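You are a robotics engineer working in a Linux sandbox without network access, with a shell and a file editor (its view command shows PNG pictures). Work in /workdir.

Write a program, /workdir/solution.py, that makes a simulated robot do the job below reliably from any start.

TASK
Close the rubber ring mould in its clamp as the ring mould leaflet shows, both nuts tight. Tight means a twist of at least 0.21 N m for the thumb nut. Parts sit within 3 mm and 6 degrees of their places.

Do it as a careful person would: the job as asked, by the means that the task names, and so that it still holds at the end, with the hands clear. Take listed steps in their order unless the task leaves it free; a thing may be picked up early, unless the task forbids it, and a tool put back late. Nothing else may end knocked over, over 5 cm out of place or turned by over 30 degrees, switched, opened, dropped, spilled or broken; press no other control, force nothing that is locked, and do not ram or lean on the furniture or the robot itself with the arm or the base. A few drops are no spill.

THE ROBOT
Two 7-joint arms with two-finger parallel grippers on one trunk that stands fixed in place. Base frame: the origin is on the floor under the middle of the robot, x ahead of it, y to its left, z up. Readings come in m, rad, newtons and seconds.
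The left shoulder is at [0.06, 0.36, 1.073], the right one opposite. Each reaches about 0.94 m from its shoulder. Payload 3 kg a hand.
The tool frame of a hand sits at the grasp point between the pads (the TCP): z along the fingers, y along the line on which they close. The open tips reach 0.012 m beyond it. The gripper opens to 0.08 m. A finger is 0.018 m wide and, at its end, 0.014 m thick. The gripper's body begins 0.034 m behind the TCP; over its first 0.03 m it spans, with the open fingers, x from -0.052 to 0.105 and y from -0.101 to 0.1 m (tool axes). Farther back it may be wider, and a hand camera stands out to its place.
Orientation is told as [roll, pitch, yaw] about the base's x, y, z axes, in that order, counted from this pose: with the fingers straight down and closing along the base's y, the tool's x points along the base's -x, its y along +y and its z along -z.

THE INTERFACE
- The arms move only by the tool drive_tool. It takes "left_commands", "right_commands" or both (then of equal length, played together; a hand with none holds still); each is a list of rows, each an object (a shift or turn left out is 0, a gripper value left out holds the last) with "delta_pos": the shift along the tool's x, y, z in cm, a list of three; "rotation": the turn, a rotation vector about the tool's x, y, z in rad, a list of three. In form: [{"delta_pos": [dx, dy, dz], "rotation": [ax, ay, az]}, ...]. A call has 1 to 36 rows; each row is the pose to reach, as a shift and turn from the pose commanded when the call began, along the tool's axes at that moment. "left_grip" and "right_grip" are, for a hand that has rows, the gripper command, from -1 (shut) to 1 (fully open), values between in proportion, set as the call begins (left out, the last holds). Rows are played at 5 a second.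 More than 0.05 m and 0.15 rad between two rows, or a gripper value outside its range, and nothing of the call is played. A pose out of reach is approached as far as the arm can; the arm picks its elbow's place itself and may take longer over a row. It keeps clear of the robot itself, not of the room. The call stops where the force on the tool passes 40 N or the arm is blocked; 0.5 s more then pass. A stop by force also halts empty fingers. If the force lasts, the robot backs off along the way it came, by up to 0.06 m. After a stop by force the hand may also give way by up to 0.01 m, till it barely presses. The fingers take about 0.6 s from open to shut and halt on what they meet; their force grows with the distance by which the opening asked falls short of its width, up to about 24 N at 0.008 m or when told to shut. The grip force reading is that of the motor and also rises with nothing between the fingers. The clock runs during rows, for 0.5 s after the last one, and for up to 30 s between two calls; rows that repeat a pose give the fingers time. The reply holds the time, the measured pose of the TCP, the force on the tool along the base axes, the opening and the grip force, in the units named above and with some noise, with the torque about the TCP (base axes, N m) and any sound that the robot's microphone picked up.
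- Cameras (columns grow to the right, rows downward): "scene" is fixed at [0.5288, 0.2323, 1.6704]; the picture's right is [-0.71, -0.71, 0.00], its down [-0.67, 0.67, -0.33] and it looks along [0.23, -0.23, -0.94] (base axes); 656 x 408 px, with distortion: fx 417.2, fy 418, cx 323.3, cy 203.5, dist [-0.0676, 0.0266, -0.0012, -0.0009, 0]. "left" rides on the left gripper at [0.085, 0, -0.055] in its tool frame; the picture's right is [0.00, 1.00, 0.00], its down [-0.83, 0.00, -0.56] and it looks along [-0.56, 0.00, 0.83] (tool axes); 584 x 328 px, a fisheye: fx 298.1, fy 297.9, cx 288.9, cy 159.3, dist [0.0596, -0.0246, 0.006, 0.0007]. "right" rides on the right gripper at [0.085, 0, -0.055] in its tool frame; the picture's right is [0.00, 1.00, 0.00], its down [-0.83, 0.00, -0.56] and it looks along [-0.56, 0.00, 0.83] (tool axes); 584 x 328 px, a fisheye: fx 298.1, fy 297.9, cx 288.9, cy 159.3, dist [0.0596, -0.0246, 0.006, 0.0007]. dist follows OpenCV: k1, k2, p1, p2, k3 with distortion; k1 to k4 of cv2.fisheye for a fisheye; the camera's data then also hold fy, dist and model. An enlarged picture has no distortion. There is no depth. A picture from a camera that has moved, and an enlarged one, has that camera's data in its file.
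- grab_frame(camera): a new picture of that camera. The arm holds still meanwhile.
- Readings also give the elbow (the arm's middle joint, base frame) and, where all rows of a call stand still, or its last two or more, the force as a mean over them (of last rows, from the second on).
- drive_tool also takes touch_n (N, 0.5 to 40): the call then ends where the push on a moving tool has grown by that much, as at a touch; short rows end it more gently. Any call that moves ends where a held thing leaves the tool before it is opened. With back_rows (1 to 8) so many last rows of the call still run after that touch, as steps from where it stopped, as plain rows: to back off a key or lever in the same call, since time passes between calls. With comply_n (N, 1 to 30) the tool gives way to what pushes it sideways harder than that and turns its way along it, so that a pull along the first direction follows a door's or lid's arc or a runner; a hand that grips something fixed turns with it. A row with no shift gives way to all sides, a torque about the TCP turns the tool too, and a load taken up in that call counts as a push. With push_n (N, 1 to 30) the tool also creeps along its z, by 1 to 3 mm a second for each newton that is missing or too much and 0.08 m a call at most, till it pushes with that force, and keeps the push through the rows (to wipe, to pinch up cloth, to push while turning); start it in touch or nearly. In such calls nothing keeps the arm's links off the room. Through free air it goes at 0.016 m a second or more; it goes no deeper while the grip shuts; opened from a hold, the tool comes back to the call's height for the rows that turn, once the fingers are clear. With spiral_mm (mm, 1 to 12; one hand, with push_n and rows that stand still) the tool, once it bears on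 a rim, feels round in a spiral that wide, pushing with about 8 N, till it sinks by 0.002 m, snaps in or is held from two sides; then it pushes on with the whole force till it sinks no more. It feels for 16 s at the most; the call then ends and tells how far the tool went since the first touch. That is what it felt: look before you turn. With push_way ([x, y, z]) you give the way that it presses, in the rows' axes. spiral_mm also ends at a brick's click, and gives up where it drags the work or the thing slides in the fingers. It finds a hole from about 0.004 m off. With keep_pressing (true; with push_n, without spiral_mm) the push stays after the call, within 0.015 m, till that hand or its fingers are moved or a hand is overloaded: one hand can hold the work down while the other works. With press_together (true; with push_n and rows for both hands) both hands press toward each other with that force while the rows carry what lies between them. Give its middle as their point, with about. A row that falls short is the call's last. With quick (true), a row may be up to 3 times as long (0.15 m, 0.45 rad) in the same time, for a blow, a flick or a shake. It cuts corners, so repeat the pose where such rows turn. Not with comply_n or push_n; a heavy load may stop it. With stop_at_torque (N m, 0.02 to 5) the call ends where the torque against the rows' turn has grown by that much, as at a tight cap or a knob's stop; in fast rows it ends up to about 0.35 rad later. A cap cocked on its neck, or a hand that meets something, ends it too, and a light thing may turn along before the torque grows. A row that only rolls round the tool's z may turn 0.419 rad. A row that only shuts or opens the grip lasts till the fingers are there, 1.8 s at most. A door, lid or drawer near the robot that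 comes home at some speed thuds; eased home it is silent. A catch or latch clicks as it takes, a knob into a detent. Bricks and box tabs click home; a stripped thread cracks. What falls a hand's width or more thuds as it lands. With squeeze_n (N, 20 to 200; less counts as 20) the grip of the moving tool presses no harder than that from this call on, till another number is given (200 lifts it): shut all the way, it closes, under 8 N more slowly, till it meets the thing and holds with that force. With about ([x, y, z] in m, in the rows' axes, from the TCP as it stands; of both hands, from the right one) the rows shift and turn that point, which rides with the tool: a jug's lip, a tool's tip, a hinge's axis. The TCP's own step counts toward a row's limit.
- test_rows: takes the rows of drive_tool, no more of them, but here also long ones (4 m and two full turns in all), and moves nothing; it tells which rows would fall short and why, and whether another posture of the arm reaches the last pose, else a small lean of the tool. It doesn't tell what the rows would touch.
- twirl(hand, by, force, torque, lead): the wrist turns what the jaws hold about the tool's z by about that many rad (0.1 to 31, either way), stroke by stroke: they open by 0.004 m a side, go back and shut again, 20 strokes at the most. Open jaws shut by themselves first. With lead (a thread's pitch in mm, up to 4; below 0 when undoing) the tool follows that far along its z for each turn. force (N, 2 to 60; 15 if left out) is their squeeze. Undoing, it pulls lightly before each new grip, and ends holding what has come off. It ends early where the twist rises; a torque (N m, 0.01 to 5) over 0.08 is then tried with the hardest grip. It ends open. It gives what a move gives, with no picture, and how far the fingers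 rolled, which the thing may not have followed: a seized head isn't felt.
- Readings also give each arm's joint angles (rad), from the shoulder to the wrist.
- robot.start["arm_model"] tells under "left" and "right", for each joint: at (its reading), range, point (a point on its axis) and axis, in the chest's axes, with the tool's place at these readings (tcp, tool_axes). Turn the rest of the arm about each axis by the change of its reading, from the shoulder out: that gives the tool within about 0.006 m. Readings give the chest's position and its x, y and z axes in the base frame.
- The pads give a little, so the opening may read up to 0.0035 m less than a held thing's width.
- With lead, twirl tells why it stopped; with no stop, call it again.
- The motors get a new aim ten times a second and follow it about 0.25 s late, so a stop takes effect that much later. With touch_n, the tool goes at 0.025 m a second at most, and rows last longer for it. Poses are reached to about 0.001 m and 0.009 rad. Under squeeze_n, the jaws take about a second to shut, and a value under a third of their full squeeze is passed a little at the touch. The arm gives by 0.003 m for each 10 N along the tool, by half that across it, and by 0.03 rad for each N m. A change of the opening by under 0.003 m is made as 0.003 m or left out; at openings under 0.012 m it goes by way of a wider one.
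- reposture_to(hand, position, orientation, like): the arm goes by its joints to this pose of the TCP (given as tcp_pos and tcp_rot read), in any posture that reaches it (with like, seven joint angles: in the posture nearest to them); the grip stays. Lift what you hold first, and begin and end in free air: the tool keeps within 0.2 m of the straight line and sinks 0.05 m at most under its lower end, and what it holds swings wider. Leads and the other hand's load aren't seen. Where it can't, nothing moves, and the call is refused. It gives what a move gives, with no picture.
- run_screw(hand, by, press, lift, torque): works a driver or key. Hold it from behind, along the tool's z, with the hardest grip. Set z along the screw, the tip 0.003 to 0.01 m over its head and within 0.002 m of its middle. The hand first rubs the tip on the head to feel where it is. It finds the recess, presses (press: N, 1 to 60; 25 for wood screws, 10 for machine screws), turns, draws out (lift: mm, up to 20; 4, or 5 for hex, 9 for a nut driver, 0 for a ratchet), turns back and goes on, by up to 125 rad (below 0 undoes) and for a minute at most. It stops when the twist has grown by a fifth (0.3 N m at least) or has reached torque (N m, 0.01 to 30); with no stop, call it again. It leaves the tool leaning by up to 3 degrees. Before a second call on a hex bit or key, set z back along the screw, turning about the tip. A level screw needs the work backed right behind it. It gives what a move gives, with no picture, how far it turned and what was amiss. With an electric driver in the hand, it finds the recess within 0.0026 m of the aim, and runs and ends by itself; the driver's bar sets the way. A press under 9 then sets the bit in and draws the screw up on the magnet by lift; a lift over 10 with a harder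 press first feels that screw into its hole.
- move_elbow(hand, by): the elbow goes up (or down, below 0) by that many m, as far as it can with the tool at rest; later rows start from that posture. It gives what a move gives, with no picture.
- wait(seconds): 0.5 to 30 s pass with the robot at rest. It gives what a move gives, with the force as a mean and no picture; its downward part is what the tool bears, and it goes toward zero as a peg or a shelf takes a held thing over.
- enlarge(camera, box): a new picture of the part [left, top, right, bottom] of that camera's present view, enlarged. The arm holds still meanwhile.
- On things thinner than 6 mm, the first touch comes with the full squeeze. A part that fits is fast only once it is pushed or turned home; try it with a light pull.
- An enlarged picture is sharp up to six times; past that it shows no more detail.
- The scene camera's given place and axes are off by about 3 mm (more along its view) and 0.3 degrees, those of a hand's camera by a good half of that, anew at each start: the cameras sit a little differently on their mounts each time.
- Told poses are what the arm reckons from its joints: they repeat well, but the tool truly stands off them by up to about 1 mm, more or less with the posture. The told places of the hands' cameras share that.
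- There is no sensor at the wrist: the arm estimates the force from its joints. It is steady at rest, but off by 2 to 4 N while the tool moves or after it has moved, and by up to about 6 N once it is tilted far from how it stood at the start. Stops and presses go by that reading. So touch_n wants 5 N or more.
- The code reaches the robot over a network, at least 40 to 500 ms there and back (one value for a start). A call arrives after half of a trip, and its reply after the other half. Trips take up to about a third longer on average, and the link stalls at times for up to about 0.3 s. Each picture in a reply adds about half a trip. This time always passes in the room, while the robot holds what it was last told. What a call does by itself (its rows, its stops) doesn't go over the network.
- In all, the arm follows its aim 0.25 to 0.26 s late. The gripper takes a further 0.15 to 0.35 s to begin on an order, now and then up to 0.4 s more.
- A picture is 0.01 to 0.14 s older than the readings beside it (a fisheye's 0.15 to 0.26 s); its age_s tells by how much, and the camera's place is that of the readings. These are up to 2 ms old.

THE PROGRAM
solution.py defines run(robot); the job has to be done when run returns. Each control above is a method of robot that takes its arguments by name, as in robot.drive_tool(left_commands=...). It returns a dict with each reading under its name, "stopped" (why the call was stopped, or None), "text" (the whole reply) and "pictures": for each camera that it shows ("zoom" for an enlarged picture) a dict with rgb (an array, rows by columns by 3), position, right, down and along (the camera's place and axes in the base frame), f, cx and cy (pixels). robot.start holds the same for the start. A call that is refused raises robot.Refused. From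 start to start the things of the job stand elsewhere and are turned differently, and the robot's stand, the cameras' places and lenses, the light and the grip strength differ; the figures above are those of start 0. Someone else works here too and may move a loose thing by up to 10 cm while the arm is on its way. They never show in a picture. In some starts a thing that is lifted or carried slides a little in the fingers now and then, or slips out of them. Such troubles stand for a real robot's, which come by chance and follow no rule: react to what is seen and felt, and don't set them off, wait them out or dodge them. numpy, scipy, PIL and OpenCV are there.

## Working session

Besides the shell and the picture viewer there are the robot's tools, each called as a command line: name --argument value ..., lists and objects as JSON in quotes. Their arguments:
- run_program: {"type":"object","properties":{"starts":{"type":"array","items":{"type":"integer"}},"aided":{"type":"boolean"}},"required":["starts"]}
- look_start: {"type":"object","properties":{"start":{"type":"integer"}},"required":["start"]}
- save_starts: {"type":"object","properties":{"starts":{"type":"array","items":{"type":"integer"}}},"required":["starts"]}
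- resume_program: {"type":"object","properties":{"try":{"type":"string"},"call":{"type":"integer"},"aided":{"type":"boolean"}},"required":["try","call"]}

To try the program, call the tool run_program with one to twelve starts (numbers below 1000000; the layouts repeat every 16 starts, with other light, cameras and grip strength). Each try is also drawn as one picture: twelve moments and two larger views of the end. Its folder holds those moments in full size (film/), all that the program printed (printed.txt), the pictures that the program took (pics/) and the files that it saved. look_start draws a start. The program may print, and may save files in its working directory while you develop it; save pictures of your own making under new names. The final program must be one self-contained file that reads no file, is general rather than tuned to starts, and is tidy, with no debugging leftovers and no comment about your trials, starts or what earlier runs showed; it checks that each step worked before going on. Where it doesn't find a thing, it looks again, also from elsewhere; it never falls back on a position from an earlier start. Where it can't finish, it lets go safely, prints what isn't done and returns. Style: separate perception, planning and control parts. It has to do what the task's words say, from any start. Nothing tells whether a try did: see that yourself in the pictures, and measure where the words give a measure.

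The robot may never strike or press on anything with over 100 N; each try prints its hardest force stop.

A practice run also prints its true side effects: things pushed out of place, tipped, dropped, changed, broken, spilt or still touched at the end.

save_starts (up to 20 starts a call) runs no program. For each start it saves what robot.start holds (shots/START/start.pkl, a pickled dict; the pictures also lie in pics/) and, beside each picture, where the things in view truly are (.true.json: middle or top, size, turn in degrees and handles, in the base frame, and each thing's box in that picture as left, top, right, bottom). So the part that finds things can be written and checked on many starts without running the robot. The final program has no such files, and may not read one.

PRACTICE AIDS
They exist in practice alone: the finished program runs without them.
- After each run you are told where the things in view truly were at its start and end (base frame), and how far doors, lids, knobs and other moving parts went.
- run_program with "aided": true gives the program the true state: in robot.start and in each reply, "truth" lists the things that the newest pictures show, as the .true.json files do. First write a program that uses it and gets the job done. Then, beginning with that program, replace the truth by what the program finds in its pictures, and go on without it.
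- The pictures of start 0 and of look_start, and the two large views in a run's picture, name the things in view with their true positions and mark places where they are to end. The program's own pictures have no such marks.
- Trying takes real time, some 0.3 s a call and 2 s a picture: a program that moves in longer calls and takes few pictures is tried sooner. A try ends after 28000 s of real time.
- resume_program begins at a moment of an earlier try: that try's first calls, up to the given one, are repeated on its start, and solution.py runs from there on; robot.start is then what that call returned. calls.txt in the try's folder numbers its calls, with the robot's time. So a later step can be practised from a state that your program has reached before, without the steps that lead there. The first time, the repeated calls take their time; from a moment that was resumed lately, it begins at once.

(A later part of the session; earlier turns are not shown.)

View /workdir/v/a.png

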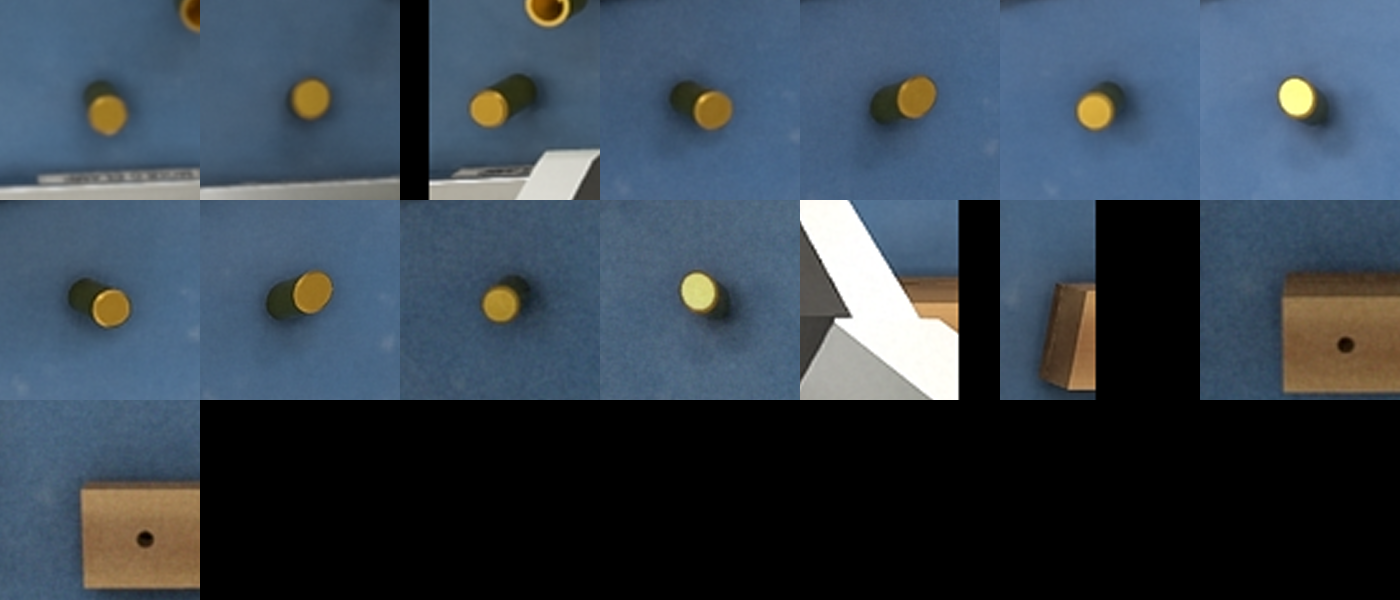

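```bash
cd /workdir; ls; wc -l src/*.py; cat src/30_fit.py src/35_find.py
```

```text
__pycache__
build.sh
bushlog.py
dev_collect.py
dev_hook.py
dev_survey.py
dims.py
dims2.py
dl.py
ed.py
ev.sh
exp.sh
explib.py
fv.py
grid.py
lg.sh
mont.py
mv.sh
pics
pk.sh
resume.py
runs
shots
solution.py
src
start0
surv.py
sv.py
v
    23 src/00_head.py
   185 src/10_geometry.py
   136 src/20_shapes.py
   247 src/30_fit.py
   187 src/35_find.py
   233 src/38_scene.py
    79 src/45_arm.py
   431 src/47_plan.py
    51 src/48_views.py
   181 src/50_hand.py
   426 src/60_job.py
  2179 total
# ======================================================================================
# Perception
# ======================================================================================

class Grid:
    """A map of the table from above: rows run along x, columns along y."""

    CELL, LOW, SHAPE = 2 * MM, np.array([0.2, -0.7]), (520, 700)

    @classmethod
    def cells(cls, points):
        cells = np.clip(np.rint((points[..., :2] - cls.LOW) / cls.CELL), 0, np.subtract(cls.SHAPE, 1)).astype(int)
        return cells[..., 0], cells[..., 1]

    @classmethod
    def place(cls, cell):
        return cls.LOW + np.asarray(cell) * cls.CELL

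    @classmethod
    def paint(cls, image, points, value):
        """Fill the convex hull of the points."""
        corners = np.rint(16 * (points[:, :2] - cls.LOW)[:, ::-1] / cls.CELL).astype(np.int32)
        return cv2.fillConvexPoly(image, cv2.convexHull(corners), value, shift=4)

    @classmethod
    def depth_inside(cls, mask):
        return cv2.distanceTransform(mask.astype(np.uint8), cv2.DIST_L2, 5) * cls.CELL


class View:
    """An undistorted picture, the camera's pose, and the things that may stand in its way."""

    TABLE_TINT = np.array([0.72, 1.0, 1.28])

    def __init__(self, picture, camera, blockers=()):
        self.rgb = np.asarray(picture["rgb"], np.uint8)
        self.image = cv2.GaussianBlur(self.rgb.astype(np.float32), (0, 0), 0.8)
        self.focal = np.array([picture["f"], picture.get("fy", picture["f"])])
        self.centre = np.array([picture["cx"], picture["cy"]])
        self.camera, self.blockers = camera, list(blockers)

    @classmethod
    def imagined(cls, camera, blockers):
        """A blank view of about the field of a hand's camera, to tell what it would show."""
        return cls({"rgb": np.zeros((60, 110, 3)), "f": 50.0, "cx": 55.0, "cy": 30.0}, camera, blockers)

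    @property
    def eye(self):
        return self.camera[:3, 3]

    def local(self, points):
        return (points - self.eye) @ self.camera[:3, :3]

    def project(self, points):
        local = self.local(points)
        return self.centre + self.focal * local[..., :2] / np.maximum(local[..., 2:], 1e-3)

    def on_level(self, pixels, z):
        """Where the rays through the pixels meet a level plane."""
        slopes = (np.asarray(pixels) - self.centre) / self.focal
        rays = np.concatenate([slopes, np.ones_like(slopes[..., :1])], -1) @ self.camera[:3, :3].T
        return self.eye + rays * (z - self.eye[2]) / np.minimum(rays[..., 2:], -1e-3)

    def contains(self, pixels, border=4):
        return ((pixels > border) & (pixels < np.array(self.rgb.shape[1::-1]) - 1 - border)).all(-1)

    def sample(self, pixels, image=None):
        image = self.image if image is None else image
        flat = np.asarray(pixels, np.float32).reshape(-1, 2)
        padded = np.resize(flat, (int(np.ceil(len(flat) / 512)) or 1, 512, 2))
        values = cv2.remap(image, padded[..., 0], padded[..., 1], cv2.INTER_LINEAR, borderMode=cv2.BORDER_REPLICATE)
        return values.reshape(-1, *image.shape[2:])[:len(flat)].reshape(*np.shape(pixels)[:-1], *image.shape[2:])

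    def hidden(self, points, things, margin):
        hidden = np.zeros(len(points), bool)
        for solids, pose in things:
            back = inverse(pose)
            eye, local = transform(back, self.eye), transform(back, points)
            for solid in solids:
                hidden |= solid.hides(eye, local, margin)
        return hidden

    def clear_of(self, points, others):
        """Which points are in the picture, with neither the hand nor another thing before them."""
        return self.contains(self.project(points)) & ~self.hidden(points, list(others) + self.blockers, 0.8 * MM)

    def shadow_of(self, things, margin):
        """The pixels that the things cover."""
        mask = np.zeros(self.rgb.shape[:2], np.uint8)
        for solids, pose in things:
            for solid in solids:
                points = transform(pose, solid.grown(margin).skin(30 * MM))
                if self.local(points)[:, 2].min() > 0.02:
                    cv2.fillConvexPoly(mask, cv2.convexHull(self.project(points).round().astype(np.int32)), 1)
        return mask > 0

    @cached_property
    def unblocked(self):
        return ~self.shadow_of(self.blockers, 2 * MM)

    @cached_property
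    def colours(self):
        """A mask for each colour that matters, with the camera's colour cast taken out by the table's blue."""
        def analysed(image):
            hue, saturation, value = np.moveaxis(cv2.cvtColor(image / 255, cv2.COLOR_RGB2HSV), -1, 0)
            return hue, saturation, value, (hue > 190) & (hue < 240) & (saturation > 0.22)

        _, saturation, _, blue = analysed(self.image)
        plain = blue & (saturation > 0.3)
        tint = np.median(self.image[plain], 0) if plain.mean() > 0.1 else self.TABLE_TINT
        gains = np.clip(self.TABLE_TINT * tint.mean() / tint, 0.85, 1.18).astype(np.float32)
        hue, saturation, value, blue = analysed(self.image * gains)
        light = np.median(value[blue]) if blue.mean() > 0.02 else 0.45
        return {"table": blue,
                "pink": ((hue > 315) | (hue < 10)) & (saturation > 0.17) & (saturation < 0.6),
                "gold": (hue > 12) & (hue < 80) & (saturation > 0.3),
                "steel": (saturation < 0.22) & (value > 0.7 * light),
                "black": (saturation < 0.26) & (value < 0.9 * light)}

    def from_above(self, mask, z):
        """The mask laid onto the map's grid at height z, with NaN where the view shows nothing."""
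        plane = np.array([[0, Grid.CELL, Grid.LOW[0] - self.eye[0]], [Grid.CELL, 0, Grid.LOW[1] - self.eye[1]],
                          [0, 0, z - self.eye[2]]])
        lens = np.array([[self.focal[0], 0, self.centre[0]], [0, self.focal[1], self.centre[1]], [0, 0, 1]])
        return cv2.warpPerspective(np.where(self.unblocked, mask, np.nan).astype(np.float32),
                                   lens @ self.camera[:3, :3].T @ plane, Grid.SHAPE[::-1],
                                   flags=cv2.INTER_LINEAR | cv2.WARP_INVERSE_MAP, borderValue=np.nan)


def own_edges(view, shape, pose, others):
    eye = transform(inverse(pose), view.eye)
    edges = np.concatenate([shape.edges] + [side.flanks(eye) for side in shape.round_sides])
    points = transform(pose, edges[:, :3])
    facing = np.abs((unit(edges[:, :3] - eye) * edges[:, 3:]).sum(-1)) < 0.97
    return edges[facing & view.clear_of(points, others) & ~view.hidden(points, [(shape.solids, pose)], -0.25 * MM)]


def visible_edges(view, shape, pose, others):
    """The samples of the edges of the shape and its riders that the view shows, in the shape's own frame."""
    members = [(shape, np.eye(4)), *shape.riders]
    bodies = [(member.solids, pose @ offset) for member, offset in members]
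    shown = []
    for index, (member, offset) in enumerate(members):
        edges = own_edges(view, member, pose @ offset, [*others, *bodies[:index], *bodies[index + 1:]])
        shown.append(np.hstack([transform(offset, edges[:, :3]), edges[:, 3:] @ offset[:3, :3].T]))
    return np.concatenate(shown)


def share_shown(view, shape, pose, others):
    return len(visible_edges(view, shape, pose, others)) / len(shape.edges)


def projected_edges(view, edges, pose):
    """The edge samples as points, pixels and unit normals in the picture."""
    points = transform(pose, edges[:, :3])
    pixels = view.project(points)
    along = unit(view.project(points + 0.1 * MM * edges[:, 3:] @ pose[:3, :3].T) - pixels)
    return points, pixels, np.stack([-along[:, 1], along[:, 0]], -1)


def nearest_steps(view, pixels, normals, reach):
    """How far along each normal the colour steps most sharply, and how clear that step is (0 to 1)."""
    offsets = np.arange(-reach - 2, reach + 3)
    along = np.stack([normals[:, 1], -normals[:, 0]], -1)
    grid = (pixels[:, None, None] + offsets[None, :, None, None] * normals[:, None, None]
            + np.array([-2, 0, 2])[None, None, :, None] * along[:, None, None])
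    profile = view.sample(grid).mean(2)
    steps = np.linalg.norm(profile[:, 2:] - profile[:, :-2], axis=-1)
    contrast = steps[:, 1:-1] / (profile[:, 2:-2].mean(-1) + 40)
    peaks = (steps[:, 1:-1] >= steps[:, :-2]) & (steps[:, 1:-1] > steps[:, 2:])
    merit = peaks * np.minimum(contrast, 0.5) * np.exp(-0.7 * (offsets[2:-2] / reach) ** 2)
    rows, best = np.arange(len(pixels)), merit.argmax(1)
    before, peak, after = (steps[rows, best + k] for k in range(3))
    fraction = 0.5 * (before - after) / np.minimum(before - 2 * peak + after, -1e-6)
    clarity = peaks[rows, best] * np.clip((contrast[rows, best] - 0.035) / 0.1, 0, 1)
    return offsets[2:-2][best] + np.clip(fraction, -0.5, 0.5), clarity


def edge_equations(view, edges, pose, reach):
    """Pixel misfits of the edges, their weights, and their slopes for a step of the part and of the camera."""
    points, pixels, normals = projected_edges(view, edges, pose)
    local = view.local(points)
    reach = int(np.clip(reach * view.focal[0] / local[:, 2].mean(), 3, 30))
    misfits, clarity = nearest_steps(view, pixels, normals, reach)
    slope = normals * view.focal / local[:, 2:]
    slope = np.column_stack([slope, -(slope * local[:, :2]).sum(-1) / local[:, 2]])
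    world = slope @ view.camera[:3, :3].T
    by_part = np.hstack([world, np.cross(points - pose[:3, 3], world)])
    by_camera = -np.hstack([slope, np.cross(local, slope)])
    return misfits, clarity, by_part, by_camera, reach


def solve_robustly(slopes, misfits, clarity, scale, prior_weights, prior_misfits):
    """Least squares that discounts stray edges; all edges together count as a few dozen measurements."""
    step = np.zeros(slopes.shape[1])
    share = min(1.0, 60 / max(clarity.sum(), 1)) / 0.5 ** 2
    for width in (2 * scale, scale, scale):
        weights = share * clarity / (1 + ((misfits - slopes @ step) / width) ** 2) ** 2
        normal = (slopes * weights[:, None]).T @ slopes + prior_weights
        step = np.linalg.solve(normal, slopes.T @ (weights * misfits) + prior_weights @ prior_misfits)
    return step


def fit_pose(views, shape, pose, leeway, others=(), anchor=None, reach=2 * MM, axes=np.eye(3)):
    """Draw the shape's edges onto those in the views; leeway says how far the pose may leave the anchor.

    Leeway is three shifts and three turns along the given axes.
    Returns the pose and its support: the share of the visible edges that the pictures bear out.
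    """
    anchor = pose if anchor is None else anchor
    frame = np.kron(np.eye(2), axes)
    prior = frame @ np.diag(np.asarray(leeway) ** -2.0) @ frame.T
    support = 0.0
    for stage in (1, 1, 0.6, 0.6, 0.3, 0.3, 0.2):
        shown = [(view, visible_edges(view, shape, pose, others)) for view in views]
        equations = [edge_equations(view, edges, pose, stage * reach) for view, edges in shown if len(edges) > 8]
        if not equations:
            return pose, 0.0
        misfits, clarity, slopes = (np.concatenate([part[k] for part in equations]) for k in range(3))
        scale = max(1.2, 0.35 * max(part[4] for part in equations))
        step = solve_robustly(slopes, misfits, clarity, scale, prior, pose_difference(anchor, pose))
        support = float((np.minimum(2 * clarity, 1) * (np.abs(misfits - slopes @ step) < 1.3)).mean())
        pose = nudged(pose, step)
    return pose, support


def fit_mount(views, shape, pose, others):
    """The small shift and turn of the camera on its mount that makes all views of a part on the table agree.

    Returns it with the part's pose and the support that the views then give.
    """
    views, told, table = [copy.copy(view) for view in views], [view.camera for view in views], pose[2, 3]
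    pose = fit_pose(views, shape, pose, ON_TABLE, others, reach=6 * MM)[0]
    mount = np.zeros(6)
    leeway = np.array([0.02, 0.02, 0.5 * MM, 1e-3, 1e-3, 0.3] + [1.5 * MM] * 3 + [0.003] * 3)
    for reach in (3.5, 3.5, 2, 2, 1, 1, 0.7, 0.7):
        equations = [edge_equations(view, visible_edges(view, shape, pose, others), pose, reach * MM) for view in views]
        misfits, clarity, by_part, by_camera = (np.concatenate([part[k] for part in equations]) for k in range(4))
        slopes = np.hstack([by_part, by_camera])
        prior = np.concatenate([UP * (table - pose[2, 3]), swing_between(pose[:3, 2], UP), -mount])
        step = solve_robustly(slopes, misfits, clarity, 0.5 * equations[0][4], np.diag((0.25 * leeway) ** -2.0), prior)
        pose, mount = nudged(pose, step[:6]), mount + step[6:]
        for view, camera in zip(views, told):
            view.camera = camera @ nudged(np.eye(4), mount)
    return nudged(np.eye(4), mount), pose, np.median([fit_pose([view], shape, pose, ANY_HEIGHT, others)[1] for view in views])


ON_TABLE = (0.01, 0.01, 0.3 * MM, 0.0003, 0.0003, 0.3)
ANY_HEIGHT = (0.01, 0.01, 0.01, 0.002, 0.002, 0.3)
IN_STACK = (1 * MM, 1 * MM, 0.1 * MM, 0.0003, 0.0003, 0.02)
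ON_STUD = (0.1 * MM, 0.1 * MM, 3 * MM, 0.0003, 0.0003, 0.3)
IN_SEAT = (0.3 * MM, 0.3 * MM, 2 * MM, 0.0003, 0.0003, 0.02)
IN_FINGERS = (1 * MM, 0.3 * MM, 2 * MM, 0.002, 0.03, 0.003)
FAIR_SUPPORT, CLEAR_SUPPORT, PLAIN_SUPPORT, FULL_SUPPORT = 0.42, 0.52, 0.6, 0.78


def levelled(pose):
    return flat_pose(*pose[:3, 3], yaw_of(pose))


def fit_resting(views, shape, pose, leeway, others, reach=4 * MM):
    """A fit of a part that is not held; a round one has no turn about its axis to be found."""
    spins = shape.is_round and abs(pose[2, 2]) > 0.5
    return fit_pose(views, shape, pose, leeway[:5] + (1e-3,) if spins else leeway, others, reach=reach)


def likeliest(fits):
    """The best of some fits; the first is the one expected, and gives way only to a clearly better one."""
    expected, *others = fits
    return max([(expected, expected[1] + 0.08)] + [(fit, fit[1]) for fit in others], key=lambda entry: entry[1])[0]


def hull_slice(views, masks, z):
    """The cells at height z that the views, bar one in five, show inside their masks; NaN where none looks."""
    layers = np.sort([view.from_above(mask, z) for view, mask in zip(views, masks)], 0)
    return np.take_along_axis(layers, np.isfinite(layers).sum(0, keepdims=True) // 5, 0)[0]


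def table_height(views):
    """Roughly the height at which the views agree best on where the table's top shows."""
    def discord(z):
        layers = [view.from_above(view.colours["table"], z) for view in views]
        shared = np.isfinite(layers).sum(0) > 1
        most, least = np.fmax.reduce(layers)[shared], np.fmin.reduce(layers)[shared]
        return (most - least).sum() / max(most.sum(), 1.0) if most.sum() > 2000 else 1.0

    rough = min(np.arange(0.56, 0.92, 0.02), key=discord)
    return min(rough + np.arange(-16, 17, 4) * MM, key=discord) - 4 * MM


def table_top(bare):
    """The map's cells that lie on the table: the smallest rectangle round all that is seen bare."""
    top = np.zeros(Grid.SHAPE, np.uint8)
    cells = np.argwhere(ndimage.binary_opening(bare, iterations=8))[:, ::-1].astype(np.int32)
    if len(cells):
        cv2.fillConvexPoly(top, cv2.boxPoints(cv2.minAreaRect(cells)).round().astype(np.int32), 1)
    return top > 0


def wide_parts(mask):
    """The parts of a map's mask that are wider than any part of the mould."""
    return Grid.depth_inside(Grid.depth_inside(mask) <= 0.06) < 0.06


def peaks_of(scores, least, spacing):
    """The cells at which a map's scores peak, the highest first."""
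    peaks = np.argwhere((scores > least) & (scores == ndimage.maximum_filter(scores, int(spacing / Grid.CELL))))
    return sorted(map(tuple, peaks), key=lambda cell: -scores[cell])


def outline_template(shape, yaw):
    """Weights that add up the cells inside the outline and take off those in a band around it."""
    corners = shape.outline @ rotation(UP * yaw)[:2, :2].T
    half = int(np.abs(corners).max() / Grid.CELL) + 4
    inside = np.zeros((8 * (2 * half + 1),) * 2, np.uint8)
    cv2.fillConvexPoly(inside, np.rint(8 * (corners[:, ::-1] / Grid.CELL + half) + 3.5).astype(np.int32), 1)
    band = (cv2.distanceTransform(1 - inside, cv2.DIST_L2, 3) < 20) & (inside == 0)
    inside, band = (cv2.resize(part.astype(np.float32), None, fx=1 / 8, fy=1 / 8, interpolation=cv2.INTER_AREA)
                    for part in (inside, band))
    return inside / inside.sum() - band / band.sum()


def outline_matches(views, shape, table, allowed, colours):
    """Poses at which the shape's outline stands out in its colours, the best first, with their scores."""
    evidence = hull_slice(views, [np.any([view.colours[name] for name in colours], 0) for view in views], table + shape.height)
    if shape.waist < shape.height:
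        evidence = np.fmin(evidence, hull_slice(views, [~view.colours["table"] for view in views], table + shape.waist))
    evidence = np.nan_to_num(evidence, nan=0.4)
    yaws = np.arange(0, np.pi, np.radians(5)) if shape.period >= np.pi else [0.0]
    scores = np.array([cv2.filter2D(evidence, -1, outline_template(shape, yaw)) for yaw in yaws])
    best = scores.max(0) * allowed
    return [(flat_pose(*Grid.place(cell), table, yaws[scores[:, cell[0], cell[1]].argmax()]), float(best[cell]))
            for cell in peaks_of(best, 0.42, shape.width)[:8]]


def look_alike_turns(shape):
    """Turns that leave the outline as it is, or nearly, but not the part."""
    return {2 * np.pi: (0.0, np.pi), np.pi / 6: (0.0, np.pi / 12)}.get(shape.period, (0.0,))


def fit_any_way_round(view, shape, pose, others):
    fits = [fit_resting([view], shape, pose @ flat_pose(yaw=turn), ON_TABLE, others) for turn in look_alike_turns(shape)]
    return max(fits, key=lambda fit: fit[1])


def fit_held(view, shape, pose, axes, others):
    """Where a held part is, which may have slid or tipped between the fingers; axes are the tool's."""
    fits = []
    for tip, slide in itertools.product((0.0, 0.15, -0.15), (0, 3, 6, -3, 9, 12)):
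        guess = nudged(pose, np.concatenate([-UP * slide * MM, axes[:, 1] * tip]))
        fits.append(fit_pose([view], shape, guess, IN_FINGERS, others, reach=2.5 * MM, axes=axes))
        if fits[-1][1] > FULL_SUPPORT:
            break
    return likeliest(fits)


def fit_view_by_view(views, shape, pose, others):
    """The mean of the fits to each view alone, which bears cameras that disagree a little."""
    shown = [share_shown(view, shape, pose, others) for view in views]
    fits = [fit_resting([view], shape, pose, ON_TABLE, others) for view, share in zip(views, shown) if share > 0.6 * max(shown)]
    if not fits:
        return pose, 0.0
    weights = np.array([support for _, support in fits]) ** 3 + 1e-6
    step = np.average([pose_difference(fitted, pose) for fitted, _ in fits], 0, weights)
    return nudged(pose, step), float(np.mean([support for _, support in fits]))


def looks_hollow(views, top):
    """Whether a brass part's top has a dark middle, as the bush's funnel has."""
    middle = top + np.concatenate([circle(radius * MM, 0, count=12)[:, :3] for radius in (1, 2.5, 4)])
    rim = top + circle(6.5 * MM, 0, count=24)[:, :3]
    ratios = [np.percentile(view.sample(view.project(middle))[:, 0], 15) / np.median(view.sample(view.project(rim))[:, 0] + 1)
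              for view in views if view.clear_of(middle, ()).all()]
    return bool(ratios) and np.median(ratios) < 0.8


def brass_top_agrees(views, shape, pose):
    return not (shape.is_round and is_upright(pose)) or looks_hollow(views, transform(pose, UP * shape.height)) == (shape is BUSH)


def sightings(views, shape, table, allowed, others=(), colours=None):
    """Where the views show a part of this shape standing on the table: (merit, shape, pose), merit up to 1."""
    found = []
    for guess, score in outline_matches(views, shape, table, allowed, colours or [shape.colour]):
        fits = [fit_view_by_view(views, shape, guess @ flat_pose(yaw=turn), others) for turn in look_alike_turns(shape)]
        pose, support = max(fits, key=lambda fit: fit[1])
        if support > 0.45:
            found.append((support * np.sqrt(score) * (1 if brass_top_agrees(views, shape, pose) else 0.6), shape, pose))
    return found


def brass_spots(views, table, allowed):
    """Places on the table at which something small looks like brass, the likeliest first."""
    def share_of_views(z):
        layers = np.array([view.from_above(view.colours["gold"], z) for view in views])
        return np.nansum(layers, 0) / np.maximum(np.isfinite(layers).sum(0), 1)

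    disc = outline_template(SLIM, 0.0)
    scores = np.max([cv2.filter2D(share_of_views(table + z * MM).astype(np.float32), -1, disc) for z in (12, 22, 33)], 0) * allowed
    return [np.append(Grid.place(cell), table) for cell in peaks_of(scores, 0.25, 40 * MM)[:6]]


def silhouette_match(view, shape, pose, evidence):
    """Slide the part over the table to where its silhouette stands out best: (score, pose)."""
    def shrunk(image):
        return cv2.resize(image.astype(np.float32), None, fx=0.25, fy=0.25, interpolation=cv2.INTER_AREA)

    inside = shrunk(view.shadow_of([(shape.solids, pose)], 0.0))
    if inside.sum() < 9:
        return 0.0, pose
    reach = int(0.4 * np.sqrt(inside.sum())) | 1
    near = cv2.dilate(inside, cv2.getStructuringElement(cv2.MORPH_ELLIPSE, (reach + 2, reach + 2)))
    left, top, width, height = cv2.boundingRect((near > 0).astype(np.uint8))
    template = (inside / inside.sum() - (near - inside) / (near - inside).sum())[top:top + height, left:left + width]
    _, score, _, corner = cv2.minMaxLoc(cv2.matchTemplate(shrunk(evidence), template, cv2.TM_CCORR))
    middle = corners_of((shape.solids, pose)).mean(0)
    pixel = view.project(middle) + 4 * (np.array(corner) - (left, top))
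    return score, shifted(pose, view.on_level(pixel, middle[2]) - middle)


def close_sightings(view, shape, spot, others):
    """Fits of a brass part near the spot, standing and in each of its rests: (pose, support)."""
    evidence = (0.5 * view.colours["gold"] + 0.5 * ~view.colours["table"]) * (view.unblocked & ~view.shadow_of(others, 1.5 * MM))
    fits = []
    for rest in (np.eye(4), *shape.rests):
        yaws = ALL_YAWS if abs(rest[2, 2]) < 0.5 else (0.0,)
        matches = sorted((silhouette_match(view, shape, flat_pose(*spot, yaw) @ rest, evidence) for yaw in yaws), key=lambda match: -match[0])
        for _, guess in matches[:4]:
            score, guess = silhouette_match(view, shape, guess, evidence)
            if score > 0.3:
                fits.append(fit_resting([view], shape, guess, ON_TABLE, others))
    return fits
```

```bash
cd /workdir; cat /tmp/s.py; cat /tmp/s2.py; cat surv.py; diff /tmp/src_025/30_fit.py src/30_fit.py
```

```text
import sys; sys.path.insert(0,'/workdir')
from surv import *
for run,s,f in first_surveys()[int(sys.argv[1])::int(sys.argv[2])]:
    T=truth(s);V=f();sc=Scene();m=sc.survey(V)
    e=[min(np.linalg.norm(b[:2,3]-t.pose[:2,3]) for a,b in T if a is t.shape)*1e3 if t.pose is not None else -1 for t in [sc.clamp]+sc.parts]
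    if m or max(e)>5: print(s,[t.name for t in m],round(sc.table*1e3),np.round(e))
import sys; sys.path.insert(0,'/workdir')
from surv import *
L=[]
for run,s,f in first_surveys():
  if s in(59,43,28):
    T=truth(s);V=f();sc=Scene();m=sc.survey(V)
    p=[b for a,b in T if a is SLIM][0][:3,3];print(s,p,sc.slim.pose is not None and sc.slim.position,[(round(x[0],2),x[2][:2,3]) for x in sightings(V,SLIM,sc.table,True)],sc.brass_spots)
    from sv import crop
    for q in [p]+([sc.slim.position] if sc.slim.pose is not None else []):
      for v in V:
        if v.contains(v.project(q)): L.append(crop(v,q+UP*.012,.04,200))
mont(L,'v/a.png',7,1)
from dl import *
import re,os
def first_surveys():
    """(start, views of the first survey round, all views before the table touch) for every run with pictures"""
    out=[]
    for d in sorted(glob.glob('/workdir/runs/0*_start*')):
        run=os.path.basename(d);s=int(run.split('start')[1])
        if run[:3] in('008','009') and os.path.exists(d+'/log.pkl'):
            out.append((run,s,lambda s=s:views_of(survey_log(s-16))))
        elif os.path.exists(d+'/log.txt'):
            L=open(d+'/log.txt').read().split('\n')
            if not L or not L[0].startswith('  1 '): continue
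            k=next((i for i,l in enumerate(L) if 'survey ->' in l),None)
            if k is None: continue
            def f(d=d):
                V=[]
                for f in sorted(glob.glob(d+'/pics/*_zoom.png'))[:4]:
                    j=json.load(open(f[:-3]+'json'));j['rgb']=cv2.imread(f)[...,::-1]
                    c=cam(j);V.append(View(j,c,[(hand_solids(.08),c@inverse(CAM_ON_TOOL))]))
                return V
            out.append((run,s,f))
    seen={}
    for r in out: seen[r[1]]=r
    return list(seen.values())
if __name__=='__main__':
    R=[]
    for run,s,f in first_surveys():
        V=f();T=truth(s)
        for k,v in enumerate(V):
            hsv=cv2.cvtColor(v.image/255,cv2.COLOR_RGB2HSV)
            blue=(hsv[...,0]>190)&(hsv[...,0]<240)&(hsv[...,1]>.22)
            tab=np.median(v.image[blue],0)
            for sh,p in T:
                if sh is NUT: P=circle(9.5*MM,.015,count=12)[:,:3]
                elif sh is PLATE: P=np.array([[x*MM,y*MM,.008] for x in(-35,-20,20,35) for y in(-15,0,15)])
                elif sh is CLAMP: P=np.array([[x*MM,y*MM,.012] for x in(-20,0,20) for y in(-12,0,12)])
                elif sh in(PINK,YELLOW): P=np.array([[x*MM,y*MM,.016] for x in(-31,31) for y in(-19,-10,10,19)])
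                elif sh is BUSH: continue
                else: P=circle(3*MM,.023,count=8)[:,:3]
                P=transform(p,P)
                if v.clear_of(P,()).all(): R.append((s,k,sh.name,np.median(v.sample(v.project(P)),0),tab))
    pickle.dump(R,open('/tmp/col.pkl','wb'));print(len(R),len({r[0] for r in R}),sorted({r[0] for r in R}))
32a33,34
>     TABLE_TINT = np.array([0.72, 1.0, 1.28])
> 
101,103c103,112
<         """A mask for each colour that matters."""
<         hue, saturation, value = np.moveaxis(cv2.cvtColor(self.image / 255, cv2.COLOR_RGB2HSV), -1, 0)
<         blue = (hue > 190) & (hue < 240) & (saturation > 0.22)
---
>         """A mask for each colour that matters, with the camera's colour cast taken out by the table's blue."""
>         def analysed(image):
>             hue, saturation, value = np.moveaxis(cv2.cvtColor(image / 255, cv2.COLOR_RGB2HSV), -1, 0)
>             return hue, saturation, value, (hue > 190) & (hue < 240) & (saturation > 0.22)
> 
>         _, saturation, _, blue = analysed(self.image)
>         plain = blue & (saturation > 0.3)
>         tint = np.median(self.image[plain], 0) if plain.mean() > 0.1 else self.TABLE_TINT
>         gains = np.clip(self.TABLE_TINT * tint.mean() / tint, 0.85, 1.18).astype(np.float32)
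>         hue, saturation, value, blue = analysed(self.image * gains)
```

```bash
cd /workdir; cat src/00_head.py src/20_shapes.py src/38_scene.py
```

```text
"""Close the rubber ring mould in its clamp, in the order of the leaflet.

The file has five parts: geometry, the shapes of the things, perception, planning and control.
Lengths are in metres, poses are 4 x 4 matrices, and a part's origin is the middle of its underside.
"""
import copy
import itertools
from contextlib import contextmanager, suppress
from dataclasses import dataclass, field, replace
from functools import cached_property, lru_cache

import cv2
import numpy as np
from scipy import ndimage
from scipy.spatial.transform import Rotation

MM = 0.001


class Trouble(Exception):
    """A step did not work out."""


# ======================================================================================
# The shapes of the parts and of the hand
# ======================================================================================

@dataclass(eq=False)
class Shape:
    """A part: its solids and the edges that a picture shows of it.

    It looks the same after a turn by period, is gripped across width, and has the given outline
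    from the height of its waist up to its top. Riders are other shapes, with their poses, that move with it.
    Rests are the poses in which it lies on the table when it has toppled.
    """

    name: str
    colour: str
    height: float
    solids: list
    edges: np.ndarray
    round_sides: list = field(default_factory=list)
    period: float = 2 * np.pi
    width: float = 0.0
    outline: np.ndarray = None
    waist: float = 0.0
    riders: tuple = ()
    soft: bool = False
    rests: tuple = ()

    @property
    def is_round(self):
        return self.period == 0

    def padded(self, margin):
        return [solid.grown(margin) for solid in self.solids]

    def squeezed_to(self, opening):
        """The shape as it is between the fingers: a rubber block gets narrower."""
        if not self.soft:
            return self
        scale = np.array([1, opening / self.width, 1])
        return replace(self, edges=self.edges * np.tile(scale, 2), solids=[Box(box.low * scale, box.high * scale) for box in self.solids])


def block(length, width, bottom, top, x=0.0, y=0.0):
    return Box((x - length / 2, y - width / 2, bottom), (x + length / 2, y + width / 2, top))


BASE_TOP, RIB_TOP, STUD_TOP = 12 * MM, 17 * MM, 72 * MM
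HALF_HEIGHT, BORE_DEPTH, PLATE_HEIGHT, STEM_LENGTH = 16 * MM, 8 * MM, 8 * MM, 20 * MM
STUDS = [(56 * MM, 0.0), (-56 * MM, 0.0)]
STOUT_BORE, SLIM_BORE, SPRUE = (16 * MM, 0.0), (-17 * MM, 0.0), (0.0, -17 * MM)
PLATE_TOP = BASE_TOP + 2 * HALF_HEIGHT + PLATE_HEIGHT
THREAD_PITCH, THREAD_START = 1.25 * MM, PLATE_TOP + 7.3 * MM


def clamp_shape():
    ribs = [block(48 * MM, 5 * MM, BASE_TOP, RIB_TOP, y=side * 28.5 * MM) for side in (1, -1)]
    ribs += [block(5 * MM, 24 * MM, BASE_TOP, RIB_TOP, x=side * 39.5 * MM) for side in (1, -1)]
    studs = [Cylinder(3.95 * MM, BASE_TOP, STUD_TOP - 1 * MM, centre) for centre in STUDS]
    edges = [polygon(rectangle(149.4 * MM, 89.4 * MM), BASE_TOP - 0.6 * MM)]
    edges += [circle(3 * MM, STUD_TOP, centre, 14) for centre in STUDS]
    return Shape("clamp", "steel", BASE_TOP, [block(149.6 * MM, 89.6 * MM, 0, BASE_TOP - 0.5 * MM)] + ribs + studs,
                 np.concatenate(edges), [Cylinder(3.95 * MM, 22 * MM, STUD_TOP - 2 * MM, centre) for centre in STUDS],
                 period=np.pi, width=62 * MM, outline=rectangle(150 * MM, 90 * MM), waist=BASE_TOP)


def half_shape(name, colour, bevel, circles):
    corners = rectangle(72 * MM, 50 * MM)
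    edges = [polygon(rectangle(72 * MM - bevel, 50 * MM - bevel), HALF_HEIGHT - bevel / 3), polygon(corners, bevel)]
    edges += [line((*corner, 0), (*corner, HALF_HEIGHT)) for corner in corners * (1 - bevel / 0.08)]
    edges += [circle(radius * MM, HALF_HEIGHT, centre, int(4 * radius + 8)) for radius, centre in circles]
    return Shape(name, colour, HALF_HEIGHT, [block(72 * MM, 50 * MM, 0, HALF_HEIGHT)], np.concatenate(edges),
                 width=50 * MM, outline=corners, waist=3 * MM, soft=True)


def plate_shape():
    edges = [polygon(rectangle(140 * MM, 52 * MM), PLATE_HEIGHT)]
    edges += [circle(4.6 * MM, PLATE_HEIGHT, centre, 28) for centre in STUDS]
    edges += [circle(3.8 * MM, PLATE_HEIGHT, (0.0, side * SPRUE[1]), 24) for side in (1, -1)]
    return Shape("pressure plate", "steel", PLATE_HEIGHT, [block(140 * MM, 52 * MM, 0, PLATE_HEIGHT)], np.concatenate(edges),
                 period=np.pi, width=52 * MM, outline=rectangle(140 * MM, 52 * MM), waist=PLATE_HEIGHT)


def turned_over(quarters, middle, lift):
    """The pose of a round part turned over about the point so high on its axis, which then lies at lift."""
    return make_pose(UP * lift, rotation([0, quarters * np.pi / 2, 0])) @ flat_pose(z=-middle)


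def core_shape(name, radius):
    height, chamfer = 23 * MM, 1.35 * MM
    body, ends = Cylinder(radius, chamfer, height - chamfer), Cylinder(radius - 1.18 * MM, 0, height)
    edges = [circle(solid.radius, z) for solid in (body, ends) for z in (solid.top, solid.bottom)]
    return Shape(name, "gold", height, [body, ends], np.concatenate(edges), [body], period=0, width=2 * radius,
                 outline=circle(radius, 0)[:, :2], waist=10 * MM, rests=(turned_over(1, height / 2, radius),))


def bush_shape():
    height = 34 * MM
    head, stem = Cylinder(8 * MM, STEM_LENGTH, height), Cylinder(2.8 * MM, 0, STEM_LENGTH)
    edges = [circle(8 * MM, height), circle(6.14 * MM, height), circle(8 * MM, STEM_LENGTH), circle(2.8 * MM, 0, count=16)]
    return Shape("sprue bush", "gold", height, [head, stem], np.concatenate(edges), [head, stem], period=0, width=16 * MM,
                 outline=circle(8 * MM, 0)[:, :2], waist=24 * MM,
                 rests=(turned_over(1, 27 * MM, 8 * MM), turned_over(2, 27 * MM, 7 * MM)))


def nut_shape():
    height, collar = 15 * MM, 5 * MM
    corners = circle(15 * MM, 0, count=12)[:, :2]
    edges = [polygon(corners, height), polygon(corners, collar), circle(4.22 * MM, height, count=28)]
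    return Shape("thumb nut", "black", height, [Cylinder(14.6 * MM, collar, height), Cylinder(10 * MM, 0, collar)],
                 np.concatenate(edges), period=np.pi / 6, width=29 * MM, outline=corners, waist=collar + 2 * MM)


CLAMP, PLATE, BUSH, NUT = clamp_shape(), plate_shape(), bush_shape(), nut_shape()
YELLOW = half_shape("yellow mould half", "gold", 0.3 * MM, [(12.8, STOUT_BORE), (10.54, SLIM_BORE)])
PINK = half_shape("pink mould half", "pink", 0.0, [(10.04, STOUT_BORE), (7.76, SLIM_BORE), (3.18, SPRUE)])
STOUT, SLIM = core_shape("stout core", 9.75 * MM), core_shape("slim core", 7.45 * MM)

FINGER_TIP = 12 * MM
FULL_OPENING = 80 * MM
HAND_BODY = [Box((-22 * MM, -101 * MM, -112 * MM), (22 * MM, 101 * MM, -34 * MM)),
             Box((-53 * MM, -18 * MM, -82 * MM), (-22 * MM, 18 * MM, -44 * MM)),
             Cylinder(46 * MM, -220 * MM, -100 * MM)]
HAND_CAMERA = Box((74 * MM, -14 * MM, -84 * MM), (109 * MM, 14 * MM, -48 * MM))


def hand_solids(opening):
    """The fingers and the hand's body in the tool's frame."""
    half = opening / 2
    fingers = []
    for side in (1, -1):
        fingers.append(block(19 * MM, 15 * MM, -9 * MM, FINGER_TIP, y=side * (half + 7 * MM)))
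        fingers.append(block(21 * MM, 17 * MM, -21 * MM, -9 * MM, y=side * (half + 13.5 * MM)))
        fingers.append(block(21 * MM, 17 * MM, -34 * MM, -21 * MM, y=side * (half + 18 * MM)))
    return fingers + HAND_BODY


@dataclass(eq=False)
class Thing:
    shape: Shape
    pose: np.ndarray = None

    @property
    def name(self):
        return self.shape.name

    @property
    def position(self):
        return self.pose[:3, 3]

    @property
    def stands(self):
        return self.pose is not None and is_upright(self.pose)

    def covers(self, point, margin):
        local = transform(inverse(self.pose), point)[:2].astype(np.float32)
        return cv2.pointPolygonTest((self.shape.outline / MM).astype(np.float32), tuple(local / MM), True) > -margin / MM


def nearest_equivalent(shape, pose, former):
    """Of the poses that look the same, the one that is turned least from the former."""
    if former is None or shape.is_round:
        return pose
    turn = yaw_of(former) - yaw_of(pose)
    return pose @ flat_pose(yaw=turn - wrapped(turn, shape.period))


def best_assignment(things, found):
    """For each thing a sighting of its shape or None, no two at one place, with the greatest merit in all."""
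    def merit(choice):
        chosen = [sighting for sighting in choice if sighting]
        if any(np.linalg.norm(a[2][:2, 3] - b[2][:2, 3]) < 0.45 * (a[1].width + b[1].width)
               for a, b in itertools.combinations(chosen, 2)):
            return -1.0
        return sum(sighting[0] for sighting in chosen)

    options = [[None] + [sighting for sighting in found if sighting[1] is thing.shape] for thing in things]
    return max(itertools.product(*options), key=merit)


class Scene:
    """What is known of the table and of the things on it."""

    LOW_CLUTTER, TALL_CLUTTER, CLUTTER_SLOPE = 24 * MM, 0.28, 2.8

    def __init__(self):
        self.clamp, self.yellow, self.stout, self.slim, self.pink, self.plate, self.bush = map(
            Thing, (CLAMP, YELLOW, STOUT, SLIM, PINK, PLATE, BUSH))
        self.nuts = [Thing(NUT), Thing(NUT)]
        self.parts = [self.yellow, self.stout, self.slim, self.pink, self.plate, *self.nuts, self.bush]
        self.mounted, self.held = [], None
        self.table = self.clutter = self.bare = None
        self.brass_spots = []

    @property
    def stack(self):
        return [self.clamp] + self.mounted

    @property
    def loose(self):
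        return [part for part in self.parts if part not in self.mounted and part is not self.held]

    @property
    def missing(self):
        return [part for part in self.loose if part.pose is None]

    def bodies(self, without=()):
        absent = [*without, *self.carried_with(self.held)]
        return [(thing.shape.solids, thing.pose) for thing in [self.clamp] + self.parts if thing.pose is not None and thing not in absent]

    def bodies_near(self, point, without=()):
        return [body for body in self.bodies(without) if np.linalg.norm(body[1][:2, 3] - point[:2]) < 0.2]

    def stack_shape(self):
        back = inverse(self.clamp.pose) if self.mounted else None
        return replace(CLAMP, riders=tuple((part.shape, back @ part.pose) for part in self.mounted))

    def move_stack(self, pose):
        for part in self.mounted:
            part.pose = pose @ inverse(self.clamp.pose) @ part.pose
        self.clamp.pose = pose

    def carried_with(self, thing):
        return self.stack if thing is self.clamp else [thing]

    def put(self, thing, pose):
        if thing is self.clamp:
            self.move_stack(pose)
        thing.pose = pose

    @contextmanager
    def supposing(self):
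        """Undo, on leaving, whatever was moved or mounted meanwhile."""
        poses, mounted = {thing: thing.pose for thing in [self.clamp] + self.parts}, list(self.mounted)
        yield
        self.mounted = mounted
        for thing, pose in poses.items():
            thing.pose = pose

    def set_table(self, z):
        for thing in [self.clamp] + self.parts:
            if thing.pose is not None:
                thing.pose = raised(thing.pose, z - self.table)
        self.table = z

    def measure_table(self, views):
        self.table = table_height(views)
        heights = [fit_pose(views, shape, max(found, key=lambda sighting: sighting[0])[2], ANY_HEIGHT, reach=4 * MM)[0][2, 3]
                   for shape in (YELLOW, PINK, PLATE) if (found := sightings(views, shape, self.table, True))]
        self.table = float(np.median(heights)) if heights else self.table

    def find_stack(self, views):
        """Find the clamp, with all that is mounted in it, wherever it stands in the views."""
        colours = ["steel"] + [part.shape.colour for part in self.mounted]
        shape = self.stack_shape()
        shape.period = 2 * np.pi if self.mounted else np.pi
        found = sightings(views, shape, self.table, True, colours=colours)
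        if found:
            self.move_stack(nearest_equivalent(CLAMP, max(found, key=lambda sighting: sighting[0])[2], self.clamp.pose))
        return bool(found)

    def survey(self, views):
        """Find all things anew; returns those that the views do not show."""
        if self.table is None:
            self.measure_table(views)
        bare = np.fmax.reduce([view.from_above(view.colours["table"], self.table) for view in views]) > 0.5
        top = table_top(bare)
        open_ground = top & ~wide_parts(~bare)
        placed = list(self.stack) if self.find_stack(views) else []
        missing = [] if placed else [self.clamp]
        for group in ([PLATE], [YELLOW], [PINK], [NUT], [STOUT, SLIM, BUSH]):
            things = [thing for thing in self.loose if thing.shape in group]
            others = [(thing.shape.solids, thing.pose) for thing in placed]
            found = [sighting for shape in {thing.shape for thing in things}
                     for sighting in sightings(views, shape, self.table, open_ground | (shape.width > NUT.width), others)
                     if not any(other.shape.colour == shape.colour and other.covers(sighting[2][:3, 3], 3 * MM) for other in placed)]
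            for thing, sighting in zip(things, best_assignment(things, found)):
                thing.pose = sighting[2] if sighting else None
                (placed if sighting else missing).append(thing)
        self.map_clutter(views, top)
        self.brass_spots = [spot for spot in brass_spots(views, self.table, open_ground)
                            if not any(thing.shape.colour == "gold" and thing.covers(spot, 6 * MM) for thing in placed)]
        return missing

    def map_clutter(self, views, top):
        """Heights for all else on the table: small things count as low, wide ones as leaning sheets."""
        layers = [view.from_above(np.where(view.shadow_of(self.bodies(), 5 * MM) & ~view.colours["table"], np.nan,
                                           ~view.colours["table"]), self.table) for view in views]
        seen = np.isfinite(np.fmax.reduce([view.from_above(view.unblocked, self.table) for view in views]))
        strange = ndimage.binary_opening((np.fmin.reduce(layers) > 0.5) | ~seen, iterations=2)
        strange_on_top = ndimage.binary_opening(strange & top, iterations=3)
        sheets = Grid.depth_inside(~wide_parts(strange_on_top)) < 0.03
        slope = np.minimum(self.CLUTTER_SLOPE * Grid.depth_inside(strange), self.TALL_CLUTTER)
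        self.clutter = (strange_on_top * np.maximum(self.LOW_CLUTTER, slope * sheets)).astype(np.float32)
        self.bare = top & ~strange

    def identify(self, view, spot, suspect):
        """Find which brass part is near the spot and how it lies; the suspect takes that part's former pose."""
        others = self.bodies_near(spot, [suspect])
        fits = [] if suspect.pose is None else [(suspect, fit_resting([view], suspect.shape, suspect.pose, ON_TABLE, others))]
        fits += [(thing, fit) for thing in self.loose if thing.shape.is_round
                 for fit in close_sightings(view, thing.shape, np.append(spot[:2], self.table), others)]
        merits = [((thing, pose), support * (1 if brass_top_agrees([view], thing.shape, pose) else 0.6))
                  for thing, (pose, support) in fits if share_shown(view, thing.shape, pose, others) > 0.25]
        if not merits or (best := likeliest(merits))[1] < CLEAR_SUPPORT:
            return False
        thing, pose = best[0]
        suspect.pose, thing.pose = thing.pose, pose
        Grid.paint(self.clutter, corners_of((thing.shape.padded(8 * MM), pose)), 0.0)
        return True

    def update_loose(self, thing, view):
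        """Fit a loose thing close to where it was; returns whether the view could be made sense of."""
        pose, support = fit_any_way_round(view, thing.shape, thing.pose, self.bodies_near(thing.position, [thing]))
        if thing.shape.is_round and (support < FULL_SUPPORT or not brass_top_agrees([view], thing.shape, pose)):
            return self.identify(view, thing.position, thing)
        if support > CLEAR_SUPPORT:
            thing.pose = nearest_equivalent(thing.shape, pose, thing.pose)
        return support > CLEAR_SUPPORT

    def find_in_place(self, thing, place, view):
        """Look for a part in or just above its place, and count it as mounted if it sits home; returns whether it is there."""
        thing.pose, others = place.pose, self.bodies_near(place.pose[:3, 3], [thing])
        if thing.shape is NUT:
            found = seated = self.update_nut(thing, view)
        else:
            pose, support = likeliest([fit_resting([view], thing.shape, raised(place.pose, gap), IN_SEAT, others, 2 * MM)
                                       for gap in np.arange(0, place.entry + 1 * MM, 2.5 * MM)])
            found, seated = support > PLAIN_SUPPORT, pose[2, 3] - place.pose[2, 3] < 3 * MM
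            thing.pose = place.pose if seated else pose
        if found and seated:
            self.mounted.append(thing)
        return found

    def update_stack(self, view, leeway=ON_TABLE, reach=4 * MM):
        """Fit the clamp and what is mounted close to where they were; returns whether the view bears them out."""
        others = self.bodies_near(self.clamp.position, self.stack)
        pose, support = fit_pose([view], self.stack_shape(), self.clamp.pose, leeway, others, levelled(self.clamp.pose), reach)
        if support < FAIR_SUPPORT:
            return False
        self.move_stack(pose)
        for thing in self.stack:
            others = self.bodies_near(thing.position, [thing])
            if self.mounted and thing.shape is not NUT and share_shown(view, thing.shape, thing.pose, others) > 0.25:
                pose, support = fit_resting([view], thing.shape, levelled(thing.pose), IN_STACK, others, 1.5 * MM)
                thing.pose = pose if support > FAIR_SUPPORT else thing.pose
        return True

    def update_nut(self, nut, view):
        """Find how high a nut stands on its stud; returns whether the view bears it out."""
        stud = min((transform(self.clamp.pose, (*stud, 0.0)) for stud in STUDS), key=lambda foot: np.linalg.norm(foot - nut.position))
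        others = self.bodies_near(nut.position, [nut])
        fits = [fit_pose([view], NUT, flat_pose(*stud + UP * height, yaw), ON_STUD, others)
                for height in np.linspace(PLATE_TOP, THREAD_START, 4) for yaw in look_alike_turns(NUT)]
        pose, support = max(fits, key=lambda fit: fit[1])
        if support > FAIR_SUPPORT:
            nut.pose = pose
        return support > FAIR_SUPPORT

    def play_under(self, nut):
        """The gap between a nut and the plate."""
        return nut.position[2] - self.plate.position[2] - PLATE_HEIGHT

    def label_share(self, view, side):
        """How much of one long side of the clamp shows paper, where bare steel mirrors the table; None if hidden."""
        points = transform(self.clamp.pose, [(x * MM, side * 45.3 * MM, z * MM) for x in range(-40, 41, 2) for z in (4, 5.5, 7)])
        points = points[view.clear_of(points, self.bodies_near(self.clamp.position, [self.clamp]))]
        if len(points) < 50:
            return None
        return 1 - float(view.sample(view.project(points), view.colours["table"].astype(np.float32)).mean())
```

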